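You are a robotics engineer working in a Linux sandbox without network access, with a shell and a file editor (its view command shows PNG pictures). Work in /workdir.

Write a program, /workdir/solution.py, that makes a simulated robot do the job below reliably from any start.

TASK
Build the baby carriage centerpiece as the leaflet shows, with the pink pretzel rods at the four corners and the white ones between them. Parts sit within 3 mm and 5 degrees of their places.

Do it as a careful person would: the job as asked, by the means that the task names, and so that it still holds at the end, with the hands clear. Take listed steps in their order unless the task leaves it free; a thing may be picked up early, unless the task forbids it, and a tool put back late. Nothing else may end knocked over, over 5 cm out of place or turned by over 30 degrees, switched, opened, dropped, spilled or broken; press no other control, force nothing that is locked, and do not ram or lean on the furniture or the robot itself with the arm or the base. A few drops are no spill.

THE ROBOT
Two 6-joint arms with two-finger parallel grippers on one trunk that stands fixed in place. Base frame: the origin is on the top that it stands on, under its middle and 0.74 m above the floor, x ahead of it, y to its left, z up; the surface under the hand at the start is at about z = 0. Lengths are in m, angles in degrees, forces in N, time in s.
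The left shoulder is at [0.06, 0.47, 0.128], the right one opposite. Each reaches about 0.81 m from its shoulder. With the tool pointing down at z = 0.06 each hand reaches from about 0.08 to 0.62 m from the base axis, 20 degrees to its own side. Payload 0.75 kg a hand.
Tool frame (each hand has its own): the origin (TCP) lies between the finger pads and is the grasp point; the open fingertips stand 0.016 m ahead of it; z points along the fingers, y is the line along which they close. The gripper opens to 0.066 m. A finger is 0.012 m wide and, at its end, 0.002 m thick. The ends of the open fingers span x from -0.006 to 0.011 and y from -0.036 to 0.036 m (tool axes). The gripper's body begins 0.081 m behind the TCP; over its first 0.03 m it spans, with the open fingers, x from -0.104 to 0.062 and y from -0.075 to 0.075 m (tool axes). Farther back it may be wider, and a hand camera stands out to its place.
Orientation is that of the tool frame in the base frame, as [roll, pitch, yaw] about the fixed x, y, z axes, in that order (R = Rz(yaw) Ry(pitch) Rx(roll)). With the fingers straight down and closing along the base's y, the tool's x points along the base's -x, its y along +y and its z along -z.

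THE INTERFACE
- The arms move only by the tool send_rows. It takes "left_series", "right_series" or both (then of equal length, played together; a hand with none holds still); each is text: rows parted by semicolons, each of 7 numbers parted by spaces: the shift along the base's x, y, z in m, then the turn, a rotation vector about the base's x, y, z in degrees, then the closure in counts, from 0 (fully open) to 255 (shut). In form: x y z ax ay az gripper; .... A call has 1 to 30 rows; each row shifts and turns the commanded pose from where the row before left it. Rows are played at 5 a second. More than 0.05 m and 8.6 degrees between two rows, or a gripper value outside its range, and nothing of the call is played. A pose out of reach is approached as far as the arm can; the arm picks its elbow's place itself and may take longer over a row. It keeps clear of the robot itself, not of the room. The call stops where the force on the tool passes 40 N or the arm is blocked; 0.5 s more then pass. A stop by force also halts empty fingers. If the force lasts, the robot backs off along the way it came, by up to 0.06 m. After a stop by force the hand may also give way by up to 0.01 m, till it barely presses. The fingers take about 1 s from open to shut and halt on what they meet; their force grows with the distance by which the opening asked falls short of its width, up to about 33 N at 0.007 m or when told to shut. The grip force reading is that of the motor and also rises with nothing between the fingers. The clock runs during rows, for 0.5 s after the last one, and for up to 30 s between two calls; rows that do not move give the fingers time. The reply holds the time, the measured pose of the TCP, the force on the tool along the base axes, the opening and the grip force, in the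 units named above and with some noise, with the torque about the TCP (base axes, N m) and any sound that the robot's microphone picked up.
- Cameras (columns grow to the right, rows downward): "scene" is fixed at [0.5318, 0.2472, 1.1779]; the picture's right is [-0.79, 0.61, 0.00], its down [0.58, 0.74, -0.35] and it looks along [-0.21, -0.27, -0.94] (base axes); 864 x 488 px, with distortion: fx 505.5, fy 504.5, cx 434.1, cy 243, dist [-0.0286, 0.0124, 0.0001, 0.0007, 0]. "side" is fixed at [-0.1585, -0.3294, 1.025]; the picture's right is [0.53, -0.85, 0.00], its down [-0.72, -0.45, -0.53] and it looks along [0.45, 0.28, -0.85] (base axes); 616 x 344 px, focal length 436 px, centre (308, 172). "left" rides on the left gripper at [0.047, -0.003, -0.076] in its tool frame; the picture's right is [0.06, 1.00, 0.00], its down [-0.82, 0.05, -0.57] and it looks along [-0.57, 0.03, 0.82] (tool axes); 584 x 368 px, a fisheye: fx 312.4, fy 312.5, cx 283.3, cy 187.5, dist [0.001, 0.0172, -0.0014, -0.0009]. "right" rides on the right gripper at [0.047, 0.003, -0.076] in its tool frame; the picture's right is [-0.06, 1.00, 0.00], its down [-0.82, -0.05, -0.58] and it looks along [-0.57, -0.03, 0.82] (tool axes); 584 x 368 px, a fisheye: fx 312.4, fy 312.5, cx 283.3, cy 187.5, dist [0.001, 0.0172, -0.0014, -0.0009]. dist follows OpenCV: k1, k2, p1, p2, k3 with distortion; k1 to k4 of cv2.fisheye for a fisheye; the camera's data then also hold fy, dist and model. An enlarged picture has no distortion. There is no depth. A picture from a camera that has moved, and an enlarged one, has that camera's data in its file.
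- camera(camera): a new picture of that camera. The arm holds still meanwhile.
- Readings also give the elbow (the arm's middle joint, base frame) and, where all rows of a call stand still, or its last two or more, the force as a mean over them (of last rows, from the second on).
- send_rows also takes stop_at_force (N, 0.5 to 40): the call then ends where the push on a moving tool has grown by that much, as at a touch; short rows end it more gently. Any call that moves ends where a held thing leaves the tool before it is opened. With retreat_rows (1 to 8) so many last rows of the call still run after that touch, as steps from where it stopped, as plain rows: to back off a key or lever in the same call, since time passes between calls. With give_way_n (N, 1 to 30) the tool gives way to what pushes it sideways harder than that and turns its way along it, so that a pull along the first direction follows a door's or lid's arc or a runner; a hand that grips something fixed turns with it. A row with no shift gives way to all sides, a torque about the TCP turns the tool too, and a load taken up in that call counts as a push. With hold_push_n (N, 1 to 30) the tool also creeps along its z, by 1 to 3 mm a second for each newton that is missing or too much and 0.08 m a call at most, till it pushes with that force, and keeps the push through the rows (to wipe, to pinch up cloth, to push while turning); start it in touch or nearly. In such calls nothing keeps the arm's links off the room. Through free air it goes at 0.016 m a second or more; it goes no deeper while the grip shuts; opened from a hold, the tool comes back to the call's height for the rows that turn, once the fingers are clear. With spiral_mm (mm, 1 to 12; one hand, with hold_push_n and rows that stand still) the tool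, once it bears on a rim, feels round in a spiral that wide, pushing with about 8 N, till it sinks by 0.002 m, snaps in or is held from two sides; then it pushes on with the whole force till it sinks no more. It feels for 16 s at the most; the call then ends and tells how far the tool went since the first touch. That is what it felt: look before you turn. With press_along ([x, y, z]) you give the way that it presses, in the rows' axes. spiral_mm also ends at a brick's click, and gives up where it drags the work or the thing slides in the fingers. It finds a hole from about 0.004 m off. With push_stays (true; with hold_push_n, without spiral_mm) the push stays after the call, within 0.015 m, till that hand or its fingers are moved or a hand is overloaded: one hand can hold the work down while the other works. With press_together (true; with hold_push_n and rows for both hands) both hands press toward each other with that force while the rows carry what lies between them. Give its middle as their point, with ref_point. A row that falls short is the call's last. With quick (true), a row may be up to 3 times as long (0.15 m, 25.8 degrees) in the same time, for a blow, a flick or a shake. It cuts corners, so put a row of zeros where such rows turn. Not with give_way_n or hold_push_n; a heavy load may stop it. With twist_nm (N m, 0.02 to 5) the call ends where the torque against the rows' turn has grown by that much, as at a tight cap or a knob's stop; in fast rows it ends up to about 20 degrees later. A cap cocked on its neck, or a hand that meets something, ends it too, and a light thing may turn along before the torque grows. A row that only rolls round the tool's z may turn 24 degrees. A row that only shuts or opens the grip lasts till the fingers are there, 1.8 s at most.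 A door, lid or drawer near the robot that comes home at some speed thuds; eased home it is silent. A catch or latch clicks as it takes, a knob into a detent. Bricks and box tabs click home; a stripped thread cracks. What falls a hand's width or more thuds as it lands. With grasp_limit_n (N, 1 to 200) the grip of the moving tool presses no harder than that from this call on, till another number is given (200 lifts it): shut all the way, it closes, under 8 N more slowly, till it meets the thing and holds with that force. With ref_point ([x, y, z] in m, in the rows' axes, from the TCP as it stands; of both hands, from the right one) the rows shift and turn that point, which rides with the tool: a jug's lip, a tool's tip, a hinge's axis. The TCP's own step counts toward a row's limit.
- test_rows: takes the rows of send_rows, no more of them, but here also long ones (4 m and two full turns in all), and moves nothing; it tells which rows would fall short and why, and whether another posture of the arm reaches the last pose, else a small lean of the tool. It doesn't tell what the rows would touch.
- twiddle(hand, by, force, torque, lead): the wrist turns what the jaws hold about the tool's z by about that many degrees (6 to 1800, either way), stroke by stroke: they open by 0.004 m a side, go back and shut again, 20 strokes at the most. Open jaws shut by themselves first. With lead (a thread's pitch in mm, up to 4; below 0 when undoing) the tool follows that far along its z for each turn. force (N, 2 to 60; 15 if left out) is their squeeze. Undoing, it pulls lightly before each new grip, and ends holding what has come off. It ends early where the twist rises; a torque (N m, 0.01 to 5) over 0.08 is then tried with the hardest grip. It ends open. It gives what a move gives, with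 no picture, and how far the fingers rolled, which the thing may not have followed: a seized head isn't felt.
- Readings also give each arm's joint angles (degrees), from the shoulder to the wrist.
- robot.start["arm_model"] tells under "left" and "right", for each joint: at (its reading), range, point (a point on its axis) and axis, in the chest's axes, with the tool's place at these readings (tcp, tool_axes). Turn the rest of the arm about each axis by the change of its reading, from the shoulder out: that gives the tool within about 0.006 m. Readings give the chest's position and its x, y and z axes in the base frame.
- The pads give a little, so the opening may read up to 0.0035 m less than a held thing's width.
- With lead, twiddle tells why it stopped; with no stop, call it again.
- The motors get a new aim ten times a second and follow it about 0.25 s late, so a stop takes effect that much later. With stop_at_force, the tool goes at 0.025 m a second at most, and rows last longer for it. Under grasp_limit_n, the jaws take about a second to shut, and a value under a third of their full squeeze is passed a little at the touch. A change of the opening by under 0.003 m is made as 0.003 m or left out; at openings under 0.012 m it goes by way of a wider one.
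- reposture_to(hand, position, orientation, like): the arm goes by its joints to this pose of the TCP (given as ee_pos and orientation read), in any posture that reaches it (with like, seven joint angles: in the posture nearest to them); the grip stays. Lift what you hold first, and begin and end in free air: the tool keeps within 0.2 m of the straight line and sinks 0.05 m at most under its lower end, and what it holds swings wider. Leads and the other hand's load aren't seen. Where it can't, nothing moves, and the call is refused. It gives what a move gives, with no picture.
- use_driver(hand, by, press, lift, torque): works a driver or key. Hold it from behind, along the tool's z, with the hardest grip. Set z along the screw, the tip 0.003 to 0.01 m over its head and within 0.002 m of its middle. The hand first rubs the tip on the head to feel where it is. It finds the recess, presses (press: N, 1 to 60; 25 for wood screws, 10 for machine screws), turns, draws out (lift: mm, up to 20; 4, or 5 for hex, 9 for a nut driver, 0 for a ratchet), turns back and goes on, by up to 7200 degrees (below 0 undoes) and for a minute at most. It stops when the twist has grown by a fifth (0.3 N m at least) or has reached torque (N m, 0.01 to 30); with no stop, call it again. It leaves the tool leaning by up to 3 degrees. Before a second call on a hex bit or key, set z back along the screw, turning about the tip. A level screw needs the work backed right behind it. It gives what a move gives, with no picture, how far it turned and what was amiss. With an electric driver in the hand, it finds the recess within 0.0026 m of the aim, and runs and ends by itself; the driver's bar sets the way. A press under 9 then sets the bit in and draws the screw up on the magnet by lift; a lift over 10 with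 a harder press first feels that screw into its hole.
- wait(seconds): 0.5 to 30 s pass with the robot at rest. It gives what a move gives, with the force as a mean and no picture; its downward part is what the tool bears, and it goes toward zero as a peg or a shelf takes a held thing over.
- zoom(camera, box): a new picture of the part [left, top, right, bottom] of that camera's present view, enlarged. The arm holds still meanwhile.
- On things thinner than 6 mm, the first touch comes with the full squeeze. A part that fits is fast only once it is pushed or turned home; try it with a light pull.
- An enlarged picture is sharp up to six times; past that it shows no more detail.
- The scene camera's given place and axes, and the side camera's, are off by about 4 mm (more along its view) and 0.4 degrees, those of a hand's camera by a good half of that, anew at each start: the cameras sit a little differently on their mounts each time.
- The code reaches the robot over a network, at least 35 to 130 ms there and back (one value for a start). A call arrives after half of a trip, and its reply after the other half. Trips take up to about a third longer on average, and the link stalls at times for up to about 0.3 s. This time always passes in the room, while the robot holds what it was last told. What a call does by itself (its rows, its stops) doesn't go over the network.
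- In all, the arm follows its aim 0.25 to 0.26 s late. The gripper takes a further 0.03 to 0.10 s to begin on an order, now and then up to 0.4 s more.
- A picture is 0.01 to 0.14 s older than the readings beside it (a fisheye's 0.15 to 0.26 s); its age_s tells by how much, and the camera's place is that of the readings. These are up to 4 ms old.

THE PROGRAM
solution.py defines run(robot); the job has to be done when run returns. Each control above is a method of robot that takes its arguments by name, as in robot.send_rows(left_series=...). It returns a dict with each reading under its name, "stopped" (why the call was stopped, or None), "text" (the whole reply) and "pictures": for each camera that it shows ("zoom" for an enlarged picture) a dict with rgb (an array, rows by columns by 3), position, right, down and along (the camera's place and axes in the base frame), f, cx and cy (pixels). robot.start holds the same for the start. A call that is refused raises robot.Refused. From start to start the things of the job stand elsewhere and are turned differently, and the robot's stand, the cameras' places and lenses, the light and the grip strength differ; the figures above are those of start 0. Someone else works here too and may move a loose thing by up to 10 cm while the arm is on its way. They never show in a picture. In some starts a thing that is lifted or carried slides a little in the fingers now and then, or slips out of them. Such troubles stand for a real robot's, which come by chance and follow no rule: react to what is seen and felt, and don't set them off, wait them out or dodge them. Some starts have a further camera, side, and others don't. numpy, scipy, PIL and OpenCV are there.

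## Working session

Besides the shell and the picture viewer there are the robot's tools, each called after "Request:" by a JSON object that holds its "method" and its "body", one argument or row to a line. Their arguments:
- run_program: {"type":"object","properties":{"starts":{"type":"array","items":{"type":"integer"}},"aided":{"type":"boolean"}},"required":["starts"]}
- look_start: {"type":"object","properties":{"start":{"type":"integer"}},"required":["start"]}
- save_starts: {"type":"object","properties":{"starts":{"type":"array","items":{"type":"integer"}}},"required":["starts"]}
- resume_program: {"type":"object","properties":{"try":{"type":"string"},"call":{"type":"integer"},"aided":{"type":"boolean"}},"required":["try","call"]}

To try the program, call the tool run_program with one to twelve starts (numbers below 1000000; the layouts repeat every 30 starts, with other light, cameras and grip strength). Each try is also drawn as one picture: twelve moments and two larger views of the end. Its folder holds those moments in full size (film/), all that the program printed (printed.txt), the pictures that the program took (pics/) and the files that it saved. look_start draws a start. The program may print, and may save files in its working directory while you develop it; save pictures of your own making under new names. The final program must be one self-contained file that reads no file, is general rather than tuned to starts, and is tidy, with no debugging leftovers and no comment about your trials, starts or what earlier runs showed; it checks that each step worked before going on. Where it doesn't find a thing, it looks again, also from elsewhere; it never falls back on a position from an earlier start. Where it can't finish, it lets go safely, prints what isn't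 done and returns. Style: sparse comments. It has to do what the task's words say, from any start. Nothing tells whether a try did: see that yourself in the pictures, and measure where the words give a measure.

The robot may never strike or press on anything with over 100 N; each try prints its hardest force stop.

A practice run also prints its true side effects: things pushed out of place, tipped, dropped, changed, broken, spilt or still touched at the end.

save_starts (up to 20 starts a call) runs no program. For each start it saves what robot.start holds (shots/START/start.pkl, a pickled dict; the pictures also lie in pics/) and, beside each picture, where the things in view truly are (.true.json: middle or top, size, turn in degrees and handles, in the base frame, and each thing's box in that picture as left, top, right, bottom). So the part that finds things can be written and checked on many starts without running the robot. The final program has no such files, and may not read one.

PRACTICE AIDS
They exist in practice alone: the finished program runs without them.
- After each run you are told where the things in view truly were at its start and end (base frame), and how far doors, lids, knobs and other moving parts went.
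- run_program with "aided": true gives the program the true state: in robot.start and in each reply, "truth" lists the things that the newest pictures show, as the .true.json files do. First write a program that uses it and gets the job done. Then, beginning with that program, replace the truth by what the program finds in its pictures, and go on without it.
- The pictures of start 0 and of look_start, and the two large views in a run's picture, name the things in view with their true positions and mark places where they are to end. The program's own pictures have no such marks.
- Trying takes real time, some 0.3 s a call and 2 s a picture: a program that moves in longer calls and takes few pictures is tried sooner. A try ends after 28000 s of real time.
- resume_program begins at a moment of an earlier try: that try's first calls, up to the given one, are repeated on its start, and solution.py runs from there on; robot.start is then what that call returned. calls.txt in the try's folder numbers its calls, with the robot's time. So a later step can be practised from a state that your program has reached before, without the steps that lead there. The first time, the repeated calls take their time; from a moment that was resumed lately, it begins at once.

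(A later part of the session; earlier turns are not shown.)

View /workdir/tmp/a.png

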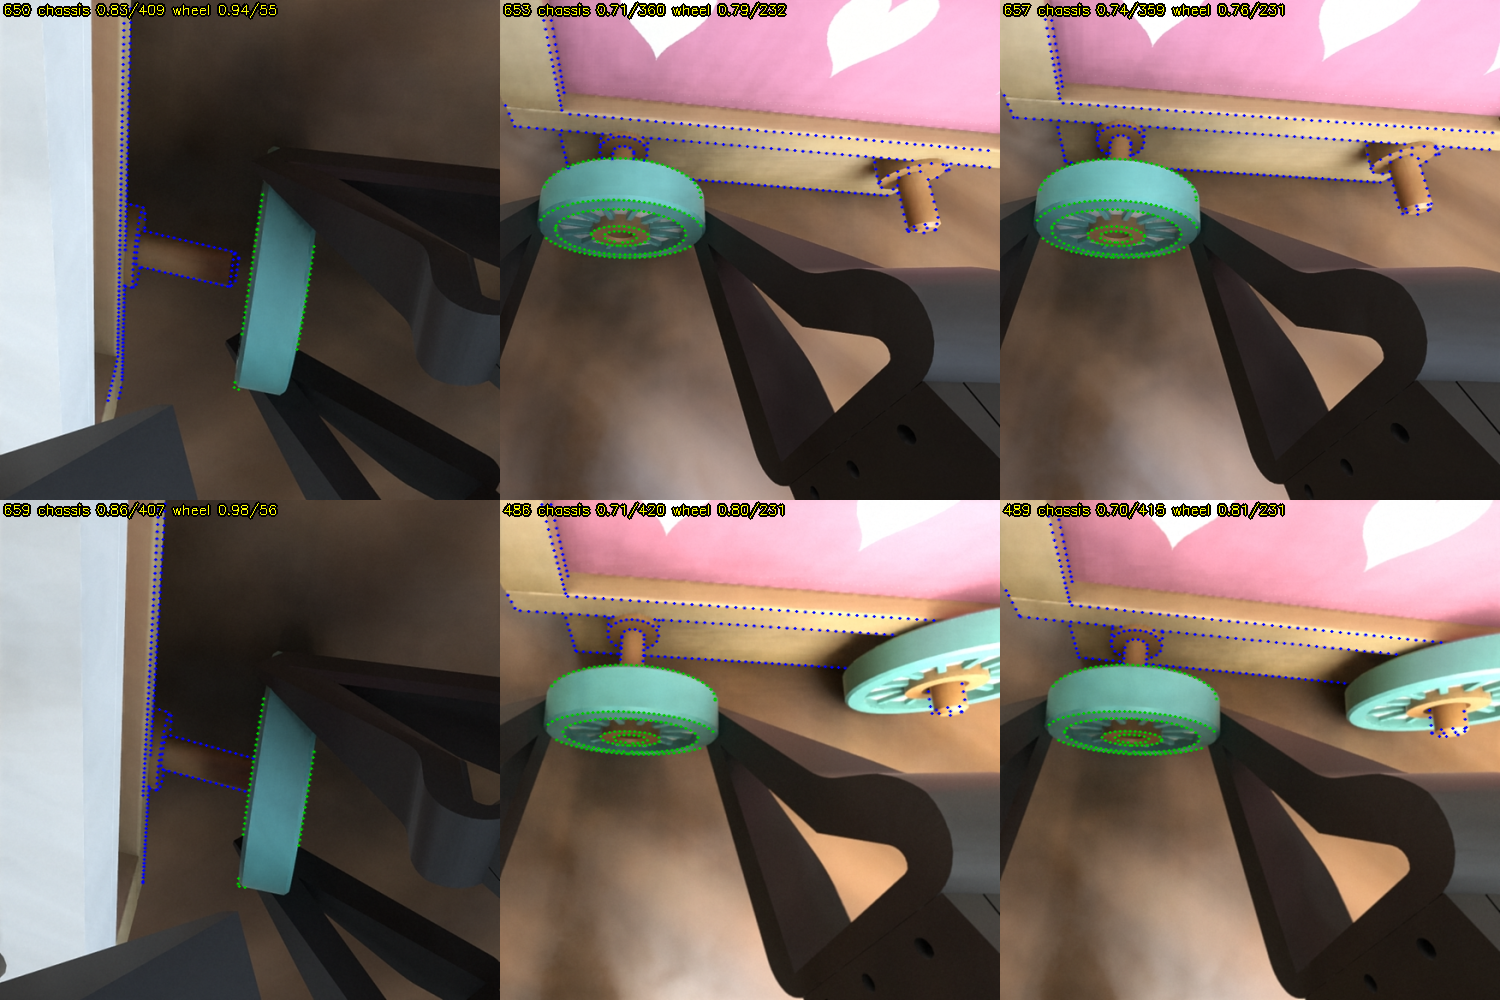

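```bash
cd /workdir && wc -l src/*.py && ls runs | tail -20
```

```text
   151 src/a_base.py
   359 src/b_vision.py
   307 src/c_parts.py
    86 src/d_search.py
   128 src/e_belief.py
   179 src/f_arm.py
   134 src/g_plan.py
   366 src/h_world.py
   565 src/i_job.py
    16 src/j_run.py
  2291 total
010_start2
011_start3
012_start3
012_start4
012_start5
013_start1
013_start11
013_start15
013_start17
013_start2
013_start9
014_start2
014_start34
014_start41
015_start10
015_start12
015_start13
015_start18
015_start32
015_start35
```

```bash
cd /workdir && cat src/a_base.py src/c_parts.py
```

```text
"""Builds the baby carriage centerpiece: model-based vision steers two soft arms through the leaflet's ten steps."""
from contextlib import suppress
from functools import cached_property

import cv2
import numpy as np
from scipy import ndimage
from scipy.linalg import block_diag
from scipy.spatial import ConvexHull
from scipy.spatial.distance import cdist
from scipy.spatial.transform import Rotation

MM = 0.001
DEG = np.pi / 180
EX, EY, EZ = np.eye(3)


class Failed(Exception):
    pass


def trace(*words):
    pass


def cheapest(options, count=1):
    return sorted((o for o in options if o[0] < np.inf), key=lambda o: o[0])[:count]


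# ---------------------------------------------------------------- poses

def unit(v):
    v = np.asarray(v, float)
    return v / np.maximum(np.linalg.norm(v, axis=-1, keepdims=True), 1e-12)


def rot(v):
    return cv2.Rodrigues(np.asarray(v, float))[0]


def rotvec(R):
    return Rotation.from_matrix(R[:3, :3]).as_rotvec()


def pose(p=(0, 0, 0), R=None):
    T = np.eye(4)
    T[:3, 3] = p
    if R is not None:
        T[:3, :3] = R
    return T


def shift(x=0.0, y=0.0, z=0.0):
    return pose((x, y, z))


def turn(axis, angle):
    return pose(R=rot(np.asarray(axis, float) * angle))


def flat(x, y, yaw, z=0.0):
    return pose((x, y, z), rot(EZ * yaw))


def inv(T):
    R = T[:3, :3].T
    return pose(-R @ T[:3, 3], R)


def apply(T, P):
    return np.asarray(P, float) @ T[:3, :3].T + T[:3, 3]


def yaw_of(T):
    return np.arctan2(T[1, 0], T[0, 0])


def wrap(a, period=2 * np.pi):
    return (a + period / 2) % period - period / 2


def twist(v):
    return pose(v[:3], rot(v[3:]))


def untwist(T):
    return np.r_[T[:3, 3], rotvec(T)]


def gap(A, B):
    return np.linalg.norm(A[:3, 3] - B[:3, 3]), np.linalg.norm(rotvec(inv(A) @ B))


def blend(A, B, s):
    return pose(A[:3, 3] + s * (B[:3, 3] - A[:3, 3]), A[:3, :3] @ rot(s * rotvec(inv(A) @ B)))


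def tool_pose(p, along, closing):
    z = unit(along)
    y = unit(np.asarray(closing, float) - z * np.dot(closing, z))
    return pose(p, np.c_[np.cross(y, z), y, z])


# ---------------------------------------------------------------- kinematics

SHOULDER = {'left': np.array([0.06, 0.47, 0.128]), 'right': np.array([0.06, -0.47, 0.128])}
SPIN = {'left': np.array([-1, 1, 1, -1, 1, -1.0]), 'right': np.ones(6)}
ELBOW_X, UPPER, FORE, HAND = 0.0595, 0.3, 0.3, 0.1998
Q_LOW = np.array([-175, -104, 2, -175, -105, -175]) * DEG
Q_HIGH = np.array([175, 70, 178, 175, 126, 175]) * DEG


def chain(side, q):
    """Frames of the six joints and of the tool."""
    steps = (SHOULDER[side], (0, 0, 0), (ELBOW_X, 0, UPPER), (0, 0, 0.2), (0, 0, FORE - 0.2), (0, 0, 0.105))
    T, frames = np.eye(4), []
    for step, axis, angle in zip(steps, (EZ, EY, EY, EZ, EY, EZ), q):
        T = T @ pose(step, rot(axis * angle))
        frames.append(T)
    return frames + [T @ shift(z=HAND - 0.105)]


def fk(side, q):
    return chain(side, q)[-1]


def jacobian(side, q):
    frames = chain(side, q)
    axes = np.array([f[:3, k] for f, k in zip(frames, (2, 1, 1, 2, 1, 2))])
    arms = frames[-1][:3, 3] - np.array([f[:3, 3] for f in frames[:6]])
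    return np.r_[np.cross(axes, arms).T, axes.T]


def ik(side, T, near=None):
    """Elbow-up joint angles for a tool pose, or None if it is out of reach."""
    w = T[:3, 3] - HAND * T[:3, 2] - SHOULDER[side]
    upper, lean = np.hypot(ELBOW_X, UPPER), np.arctan2(ELBOW_X, UPPER)
    c = (w @ w - upper ** 2 - FORE ** 2) / (2 * upper * FORE)
    if abs(c) > 1:
        return None
    bend = np.arccos(c)
    q1 = np.arctan2(w[1], w[0])
    q2 = np.arctan2(np.hypot(w[0], w[1]), w[2]) - np.arctan2(FORE * np.sin(bend), upper + FORE * c) - lean
    q3 = bend + lean
    M = (rot(EZ * q1) @ rot(EY * (q2 + q3))).T @ T[:3, :3]
    q4, q5, q6 = np.arctan2(M[1, 2], M[0, 2]), np.arccos(np.clip(M[2, 2], -1, 1)), np.arctan2(M[2, 1], -M[2, 0])
    q = np.array([q1, q2, q3, q4, q5, q6])
    if near is None:
        return q
    both = [near + wrap(s - near) for s in (q, np.array([q1, q2, q3, q4 + np.pi, -q5, q6 + np.pi]))]
    return min(both, key=lambda s: np.abs(s - near).sum())


# ---------------------------------------------------------------- the parts

def mm(*values):
    return np.array(values, float) * MM


SIDES = (1, -1)
QUADRANTS = [(a, b) for a in SIDES for b in SIDES]
UPRIGHT = turn(EX, np.pi / 2)
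PAD = mm(3, 0, 8)
OPEN = 0.0659


class Kind:
    """A kind of thing: its looks, collision boxes (mm), grasps, symmetries, poses at rest and the grip that it bears (N).

    Spare grasps are for when it lies on the table in an awkward way.
    """

    def __init__(self, name, shape, boxes, grasps=(), turns=(), rests=(np.eye(4),), spin=None, tips=((0, 0, 0),),
                 squeeze=200, spare=(), grid=0.02):
        self.name, self.shape, self.grasps, self.rests, self.spin = name, shape, list(grasps), rests, spin
        self.tips, self.squeeze, self.spare = mm(*tips), squeeze, list(spare)
        self.turns = [np.eye(4), *turns]
        self.boxes = np.sort(np.array(boxes, float).reshape(-1, 3, 2), 2) * MM
        grids = [np.meshgrid(*[np.linspace(a, b, int((b - a) / grid) + 2) for a, b in box]) for box in self.boxes]
        self.points = np.concatenate([np.stack(g, -1).reshape(-1, 3) for g in grids])
        self.middle = (self.points.min(0) + self.points.max(0)) / 2


class Grasp:
    """A tool pose in a part's frame, the width that the fingers meet and how much it is disliked."""

    def __init__(self, T, width, cost):
        self.T, self.width, self.cost = T, width, cost
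        self.opening = min(width + 0.015, OPEN)


def pinches(point, closing, along, width, tilts, cost=0.0, best=0, depth=8):
    """Grasps that close along one axis, the tool leaning about it; the tips go depth mm beyond the point."""
    return [Grasp(tool_pose(mm(*point), rot(np.multiply(closing, t * DEG)) @ along, np.multiply(closing, s))
                  @ pose(-mm(3.5, 0, 16 - depth)), width * MM, cost + ((abs(t) - best) / 45) ** 2)
            for t in tilts for s in SIDES]


def leanings(*angles):
    return sorted({s * a for a in angles for s in SIDES})


def around(axis, step):
    return [turn(axis, a * DEG) for a in range(step, 360, step)]


def peg(shape, foot, tip, r, chamfer):
    foot, tip = mm(*foot), mm(*tip)
    neck = tip - unit(tip - foot) * chamfer * MM
    shape.tube(foot, neck, r * MM, DOWEL).tube(neck, tip, r * MM, DOWEL, rings=(0, 1), r_end=(r - chamfer) * MM)


def slotted_block(shape, x, low, top):
    shape.box(mm(x - 11, x + 11), mm(-9, 9), mm(low, top), DOWEL)
    shape.box(mm(x - 4.5, x + 4.5), mm(-2.5, 2.5), mm(top - 0.1, top + 0.02), DARK)


def chassis_kind():
    s = Shape().box(mm(-95, 95), mm(-48, 48), mm(37, 45), WOOD).box(mm(-82, 82), mm(-40, 40), mm(0, 37), WOOD)
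    boxes, grasps = [(-95, 95, -48, 48, 37, 45), (-82, 82, -40, 40, 0, 37)], []
    post = mm((77, 30), (83.5, 30), (83.5, 35), (88.5, 35), (88.5, 30), (95, 30), (95, 48), (77, 48), (77, 41.5),
              (82, 41.5), (82, 36.5), (77, 36.5))
    for a, b in QUADRANTS:
        for x0, x1, y0, y1 in mm((77, 95, 41.5, 48), (82, 95, 36.5, 41.5), (77, 95, 35, 36.5), (77, 83.5, 30, 35),
                                 (88.5, 95, 30, 35)):
            s.box((a * x0, a * x1), (b * y0, b * y1), mm(45, 100), WOOD, weight=0)
        for u, v in zip(post * (a, b), np.roll(post * (a, b), -1, 0)):
            s.lines += [(np.r_[u, 0.1], np.r_[v, 0.1], 1), (np.r_[u, 0.045], np.r_[u, 0.1], 1)]
        peg(s, (a * 89, b * 42, 100), (a * 89, b * 42, 112), 3.5, 1.3)
        s.tube(mm(a * 56, b * 40, 30), mm(a * 56, b * 50, 30), 0.009, DOWEL)
        peg(s, (a * 56, b * 50, 30), (a * 56, b * 72, 30), 4, 1.1)
        boxes += [(a * 77, a * 95, b * 30, b * 48, 45, 100), (a * 85.5, a * 92.5, b * 38.5, b * 45.5, 100, 112),
                  (a * 52, a * 60, b * 40, b * 72, 26, 34)]
        for closing in (EX, EY):
            grasps += pinches((a * 86, b * 39, 91), closing, -EZ, 18, leanings(0, 20, 40), depth=14)
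    return Kind('chassis', s, boxes, grasps, around(EZ, 180))


ROD_HOLES = [(x, y) for x in (-18, 20, 58) for y in (-34, 0, 34) if (x, y) != (20, 0)]


def deck_kind():
    s = Shape().box(mm(-100, 100), mm(-52, 52), mm(0, 26), WHITE)
    for a, b in QUADRANTS:
        s.hole(mm(a * 89, b * 42, 26), EZ, 0.004)
    for b in SIDES:
        s.hole(mm(89, b * 20, 26), EZ, 0.00375)
    for x, y in ROD_HOLES:
        s.hole(mm(x, y, 26), EZ, 0.0065)
    for x in (-80, -52):
        peg(s, (x, 0, 26), (x, 0, 37.5), 4, 1.2)
    slotted_block(s, 20, 26, 52)
    grasps = (pinches((20, 0, 43), EX, -EZ, 22, leanings(0, 15, 30, 45), depth=12)
              + pinches((20, 0, 43), EY, -EZ, 18, leanings(0, 15, 30, 45), cost=0.6, depth=12))
    return Kind('deck', s, [(-100, 100, -52, 52, 0, 26), (9, 31, -9, 9, 26, 52), (-84, -48, -4, 4, 26, 38)], grasps,
                tips=[(a * 89, b * 42, 0) for a, b in QUADRANTS])


def panel_kind(name, half):
    s = Shape().box(mm(-half, half), mm(-2.1, 2.1), mm(0, 54), PINK)
    grasps = pinches((0, 0, 46), EY, -EZ, 4, leanings(0, 15, 30, 45), depth=16)
    return Kind(name, s, [(-half, half, -2, 2, 0, 54)], grasps, around(EZ, 180),
                [shift(z=0.002) @ UPRIGHT], tips=[(a * half, 0, 0) for a in SIDES])


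def wheel_kind():
    s = Shape().tube(mm(0, -6.05, 0), mm(0, 6.05, 0), 0.0273, TEAL)
    for b in SIDES:
        s.tube(mm(0, b * 5, 0), mm(0, b * 6.07, 0), 0.0221, COATING, rings=(0, 1))
        s.tube(mm(0, b * 5, 0), mm(0, b * 6.1, 0), 0.01, DOWEL, rings=(0, 1))
        s.hole(mm(0, b * 6.1, 0), EY, 0.0057, 0.7)
    spins = [np.eye(4)] + around(EY, 30)
    grasps = [g for S in spins for g in pinches((0, 0, 0), S[:3, 0], -S[:3, 2], 55, leanings(35, 45, 55), best=42, depth=7)]
    spare = [g for S in spins for g in pinches((0, 0, 0), S[:3, 0], -S[:3, 2], 55, leanings(58, 75), cost=1, best=58, depth=2)]
    return Kind('wheel', s, [(-27.5, 27.5, -6, 6, -15, 15), (-15, 15, -6, 6, -27.5, 27.5), (-23, 23, -6, 6, -23, 23)],
                grasps, spins[1:] + [turn(EZ, np.pi) @ S for S in spins], [shift(z=0.006) @ UPRIGHT], EY, spare=spare)


def hood_kind():
    s = Shape()

    def arc(r, a):
        return np.c_[0.03 - r * np.sin(a), r * np.cos(a)]

    for y in (mm(-28.7, -24.9), mm(24.9, 28.7)):
        s.prism(np.r_[mm((30, 0)), arc(0.0599, np.linspace(0, np.pi / 2, 9))], *y, PINK, UPRIGHT, creases=False)
        s.lines += [(mm(30, v, 0), mm(30, v, 60), 1) for v in y / MM]
    a = np.linspace(0, 82, 6) * DEG
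    for i in range(5):
        s.prism(np.r_[arc(0.06, a[i:i + 2]), arc(0.056, a[i:i + 2][::-1])], -0.0249, 0.0249, PINK if i % 2 else WHITE, UPRIGHT)
    s.box(mm(-30, 30), mm(-24.9, 24.9), mm(0, 8.1), PINK).hole(mm(16, 0, 8.1), EZ, 0.005)
    grasps = pinches((7, 0, 26), EY, -EZ, 58, leanings(0, 15, 30, 45))
    for b in SIDES:
        grasps += pinches((2, b * 27, 14), EX, rot(EX * b * -30 * DEG) @ -EZ, 58, leanings(0, 15, 30), cost=3, depth=6)
    return Kind('hood', s, [(-30, 30, -29, 29, 0, 35), (-18, 30, -29, 29, 35, 60)], grasps, tips=[(-12, 0, 0), (16, 0, 0)])


def handle_kind():
    grip = np.array([22.3, 0, 70.5])
    s = Shape().tube(mm(*grip) - mm(0, 26.7, 0), mm(*grip) + mm(0, 26.7, 0), 0.008, TEAL)
    for y in (-20, 20):
        s.tube(mm(0, y, 0), mm(0, y, 1.2), 0.00225, DOWEL, rings=(1, 0), r_end=0.00345)
        s.tube(mm(0, y, 1.2), mm(0, y, 42.2), 0.00345, DOWEL, rings=(0, 0))
        s.tube(mm(0, y, 42.2), mm(grip[0], y, grip[2]), 0.00345, DOWEL, rings=(0, 0))
    grasps = pinches(grip, EY, -EZ, 54, leanings(0, 15, 28, 40, 52, 68) + [-85, -100], depth=4)
    for R in (rot(EY * -a * DEG) for a in (45, 68, 93, 115)):
        grasps += pinches(grip, R[:, 0], -R[:, 2], 16, leanings(0, 20, 40), cost=3, depth=3)
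    for y in (-20, 20):
        grasps += pinches((0, y, 36), EY, -EZ, 7, (-40, -54, -68, -85, -100), cost=2, depth=5)
    spare, knee = [], np.array([0, 0, 42.2])
    for point, axis in (((0, 0, 22), EZ), ((0, 0, 35), EZ), (0.65 * knee + 0.35 * grip, unit(grip - knee))):
        for y, roll in ((y, roll) for y in (-20, 20) for roll in leanings(0, 16, 32, 48)):
            closing = rot(axis * roll * DEG) @ EY
            spare += pinches(np.add(point, (0, y, 0)), closing, np.cross(closing, axis), 7, leanings(0, 15, 30, 45, 60),
                             cost=3 + (roll / 45) ** 2, depth=4)
    boxes = [(-4, 4, b * 16, b * 24, 0, 46) for b in SIDES] + [(0, 20, b * 16, b * 24, 44, 64) for b in SIDES]
    # It lies on its grip and its feet, or the feet are propped up on something.
    rests = [shift(z=0.008 - apply(R, mm(*grip))[2]) @ R for R in (turn(EY, a * DEG) for a in (68.5, 92))]
    return Kind('handle', s, boxes + [(15, 30, -27, 27, 63, 78)], grasps, rests=rests, tips=[(0, -20, 0), (0, 20, 0)], spare=spare)


def rod_kind(name, paint):
    r, low, top = 0.0074, 0.0483, 0.1232
    s = Shape().tube(mm(0, 0, 0), (0, 0, low), 0.0056, CRUST, rings=(1, 0)).tube((0, 0, low), (0, 0, top), r, COATING, rings=(0, 0))
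    for z, a, coat, ring in ((low, np.linspace(0, -0.71, 3), COATING, 1), (top, np.linspace(0, 1.45, 5), paint, 0.5)):
        for u, v in zip(a, a[1:]):
            s.tube((0, 0, z + r * np.sin(u)), (0, 0, z + r * np.sin(v)), r * np.cos(u), coat, rings=(0, ring), r_end=r * np.cos(v))
    closings = [(np.cos(a), np.sin(a), 0) for a in np.arange(0, 180, 15) * DEG]
    grasps = [g for c in closings for g in pinches((0, 0, 118), c, -EZ, 15, leanings(0, 15, 30, 45), best=10, depth=10)]
    for g in grasps:
        end_on = unit(g.T[:3, :3] @ (44, 0, -82))[2] > 0.98
        g.cost += 0.5 * end_on
    return Kind(name, s, [(-6.8, 6.8, -6.8, 6.8, 0, 129)], grasps, around(EZ, 15), [shift(z=r) @ turn(EY, np.pi / 2)], EZ,
                squeeze=5, spare=pinches((0, 0, 112), EY, -EZ, 15, leanings(50, 62, 75, 90), best=50, depth=3))


def sign_kind():
    s = Shape().box(mm(-4, 4), mm(-2, 2), mm(0, 125), WOOD)
    t = np.linspace(0, np.pi, 21)
    half = np.c_[16 * np.sin(t) ** 3, 13 * np.cos(t) - 5 * np.cos(2 * t) - 2 * np.cos(3 * t) - np.cos(4 * t)]
    half = half * 0.0018125 + (0, 0.1484)
    for a in SIDES:
        rim = half * (a, 1)
        for piece in (rim[2:15], np.r_[rim[[2, 14, 16]], [(0, rim[16, 1]), (0, rim[2, 1])]], rim[[16, 18, 2]]):
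            piece = piece[ConvexHull(piece).vertices]
            s.prism(piece, -0.0035, 0.0035, PINK, UPRIGHT, weight=0)
        s.lines += [((u[0], y, u[1]), (v[0], y, v[1]), 1) for u, v in zip(rim[2:18], rim[3:]) for y in (-0.0035, 0.0035)]
    grasps = pinches((0, 0, 149), EY, -EZ, 7, leanings(0, 15, 30, 45, 60, 75), best=20, depth=16)
    return Kind('sign', s, [(-4, 4, -2, 2, 0, 125), (-29, 29, -3.5, 3.5, 125, 170)], grasps, around(EZ, 180),
                [shift(z=0.002) @ turn(EX, 89.3 * DEG)], squeeze=10,
                spare=pinches((0, 0, 156), EX, -EZ, 58, leanings(62, 75, 90), best=50, depth=0))


def rod_rack_kind():
    s = Shape().box(mm(-56, 116), mm(-122.5, 29.5), mm(0, 26), BOARD)
    slotted_block(s, 0, 26, 52)
    for y in (22, -18):
        s.hole(mm(70.5, y, 26), EZ, 0.00375)
    return Kind('rod rack', s, [(-56, 116, -122.5, 29.5, 0, 26), (-11, 11, -9, 9, 26, 52)])


def leaflet_kind():
    s = Shape().prism(mm((0, 0), (148, 0), (148, 257)), -0.21, 0.21, WHITE, UPRIGHT)
    return Kind('leaflet', s, [(x, 152, -212, 212, 0, (x + 20) * 1.74) for x in range(-2, 130, 16)])


def kitchen_kind(counter, wall):
    """The counter to the right and the wall to the left, given where each may begin (mm)."""
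    s = Shape().box(mm(330, 900), mm(-1100, -573), mm(146, 182), COATING, weight=0)
    s.box(mm(-100, 750), mm(-598, 598), mm(-30, 0), BOARD, weight=0)
    s.lines += [(mm(x, y, z), mm(720, y, z), 1) for x, y, z in ((-50, -598, 0), (-50, 598, 0), (330, -573, 182), (330, -573, 146))]
    return Kind('kitchen', s, [(210, 1200, -900, counter, 0, 190), (190, 1200, -900, counter - 35, 0, 225), (-600, 1200, wall, 900, 0, 1500)],
                grid=1)


CHASSIS, DECK, WHEEL, HOOD, HANDLE, SIGN = chassis_kind(), deck_kind(), wheel_kind(), hood_kind(), handle_kind(), sign_kind()
LONG_PANEL, END_PANEL = panel_kind('long panel', 81.5), panel_kind('end panel', 34.5)
WHITE_ROD, PINK_ROD = rod_kind('white rod', WHITE), rod_kind('pink rod', PINK)
ROD_RACK, LEAFLET = rod_rack_kind(), leaflet_kind()
KITCHEN, UNSEEN_KITCHEN = kitchen_kind(-570, 592), kitchen_kind(-515, 572)
FIXTURES = LEAFLET, KITCHEN, UNSEEN_KITCHEN
PANEL_RACK = Kind('panel rack', Shape().box(mm(-100, 100), mm(-193, 50.5), mm(0, 19.5), BOARD), [(-100, 100, -193, 51, 0, 20)])

STOCK = {
    PANEL_RACK: [(LONG_PANEL, pose(mm(0, y, 8))) for y in (-26, 26)] + [(END_PANEL, pose(mm(x, -78, 8))) for x in (-50, 50)]
    + [(WHEEL, pose(mm(x, y, 35.3))) for y in (-173, -128) for x in (-45, 45)],
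    ROD_RACK: [(SIGN, pose(mm(0, 0, 28)))] + [(WHITE_ROD, pose(mm(x, y, 8))) for y in (-54.5, -98.5) for x in (-30, 10, 50, 90)],
}


class Seat:
    """A part's place on the chassis or the deck: how far it slides in, from how far out it has to come (mm), and which way."""

    def __init__(self, base, T, stroke, headroom=0, way=EZ):
        self.base, self.T, self.stroke, self.headroom, self.way = base, T, stroke * MM, headroom * MM, way


def rod_seats(corner):
    return [Seat(DECK, pose(mm(x, y, 6)), 20, 60) for x, y in ROD_HOLES if (x != 20 and y != 0) == corner]


# The leaflet's steps, grouped by what the arms can do without moving the carriage.
STAGES = [
    [(LONG_PANEL, [Seat(CHASSIS, pose(mm(0, b * 39, 45)), 55) for b in SIDES]),
     (END_PANEL, [Seat(CHASSIS, flat(a * 0.086, 0, np.pi / 2, 0.045), 55) for a in SIDES])],
    [(DECK, [Seat(CHASSIS, pose(mm(0, 0, 100)), 12)])],
    [(WHEEL, [Seat(CHASSIS, pose(mm(a * 56, b * 56, 30)), 22, way=b * EY) for a, b in QUADRANTS])],
    [(HOOD, [Seat(DECK, pose(mm(-68, 0, 26)), 11.5)]),
     (HANDLE, [Seat(DECK, pose(mm(89, 0, 5)), 21)]),
     (WHITE_ROD, rod_seats(False)),
     (PINK_ROD, rod_seats(True)),
     (SIGN, [Seat(DECK, pose(mm(20, 0, 26)), 26, 105)])],
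]


# ---------------------------------------------------------------- the robot's body

def finger_ring(b, width, z, pad=0.0):
    s = (0.0155 - z) / 0.041
    x0, x1, y0, y1 = mm(-1.1, 8.9, -0.1, 1.3) + s * mm(-14.8, 7.9, 4.1, 18.9) + pad * np.array([-1, 1, -0.3, 1])
    return np.array([(x, b * (width / 2 + y), z + pad) for x, y in ((x0, y0), (x1, y0), (x1, y1), (x0, y1))])


def finger_outline(width):
    s = Shape()
    for b in SIDES:
        tip, root = finger_ring(b, width, 0.0155), finger_ring(b, width, -0.0255)
        s.frustum(tip, root, FINGER, 0)
        s.lines += [(tip[0], tip[1], 1), (tip[1], tip[2], 1), (tip[0], root[0], 1), (tip[2], root[2], 1)]
    return s


def hand_mask(width):
    """The gripper as something that hides the view."""
    s = Shape()
    for b in SIDES:
        middle = finger_ring(b, width, -0.0255, 0.0008)
        y0, y1 = b * (width / 2 + 0.007), b * (width / 2 + 0.034)
        s.frustum(finger_ring(b, width, 0.0155, 0.0008), middle, ROBOT, 0)
        s.frustum(middle, np.array([(-0.03, y0, -0.062), (0.031, y0, -0.062), (0.031, y1, -0.062), (-0.03, y1, -0.062)]), ROBOT, 0)
        s.box(mm(-24, 24), (y0, y1), mm(-85, -62), ROBOT, weight=0)
    s.box(mm(-42, 27), mm(-77, 77), mm(-132, -80), ROBOT, weight=0)
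    s.box(mm(-106, -40), mm(-23, 23), mm(-150, -78), ROBOT, weight=0)
    s.box(mm(25, 64), mm(-14, 14), mm(-125, -84), ROBOT, weight=0)
    return s.tube(mm(0, 0, -225), mm(0, 0, -130), 0.042, ROBOT, weight=0)


BODY = mm(*[(x, y, -104, 27) for x in (-17, 4) for y in (-54, -27, 0, 27, 54)], (50, 0, -80, 17), (42, 0, -104, 22),
          (-55, 0, -122, 28), (-78, 0, -103, 31), (-72, 0, -130, 28), (0, 0, -145, 42), (0, 0, -175, 42), (0, 0, -205, 45))


def hand_balls(width):
    """Balls (x, y, z, radius) that cover the fingers, and after them the gripper's body."""
    balls = []
    for z, x0, x1, y, r in mm((14, 0, 8, 1.2, 1.5), (9, -1.5, 8, 2.6, 2.3), (2, -3, 8.5, 4.6, 3.6), (-7, -4.5, 8.5, 7, 5.3),
                              (-18, -6.5, 8.5, 10, 7.5), (-32, -10, 11, 14, 10), (-48, -15, 17, 18, 13), (-65, -15, 17, 20, 14)):
        balls += [(x, b * (width / 2 + y), z, r) for x in np.linspace(x0, x1, 3) for b in SIDES]
    return np.r_[balls, BODY]
```

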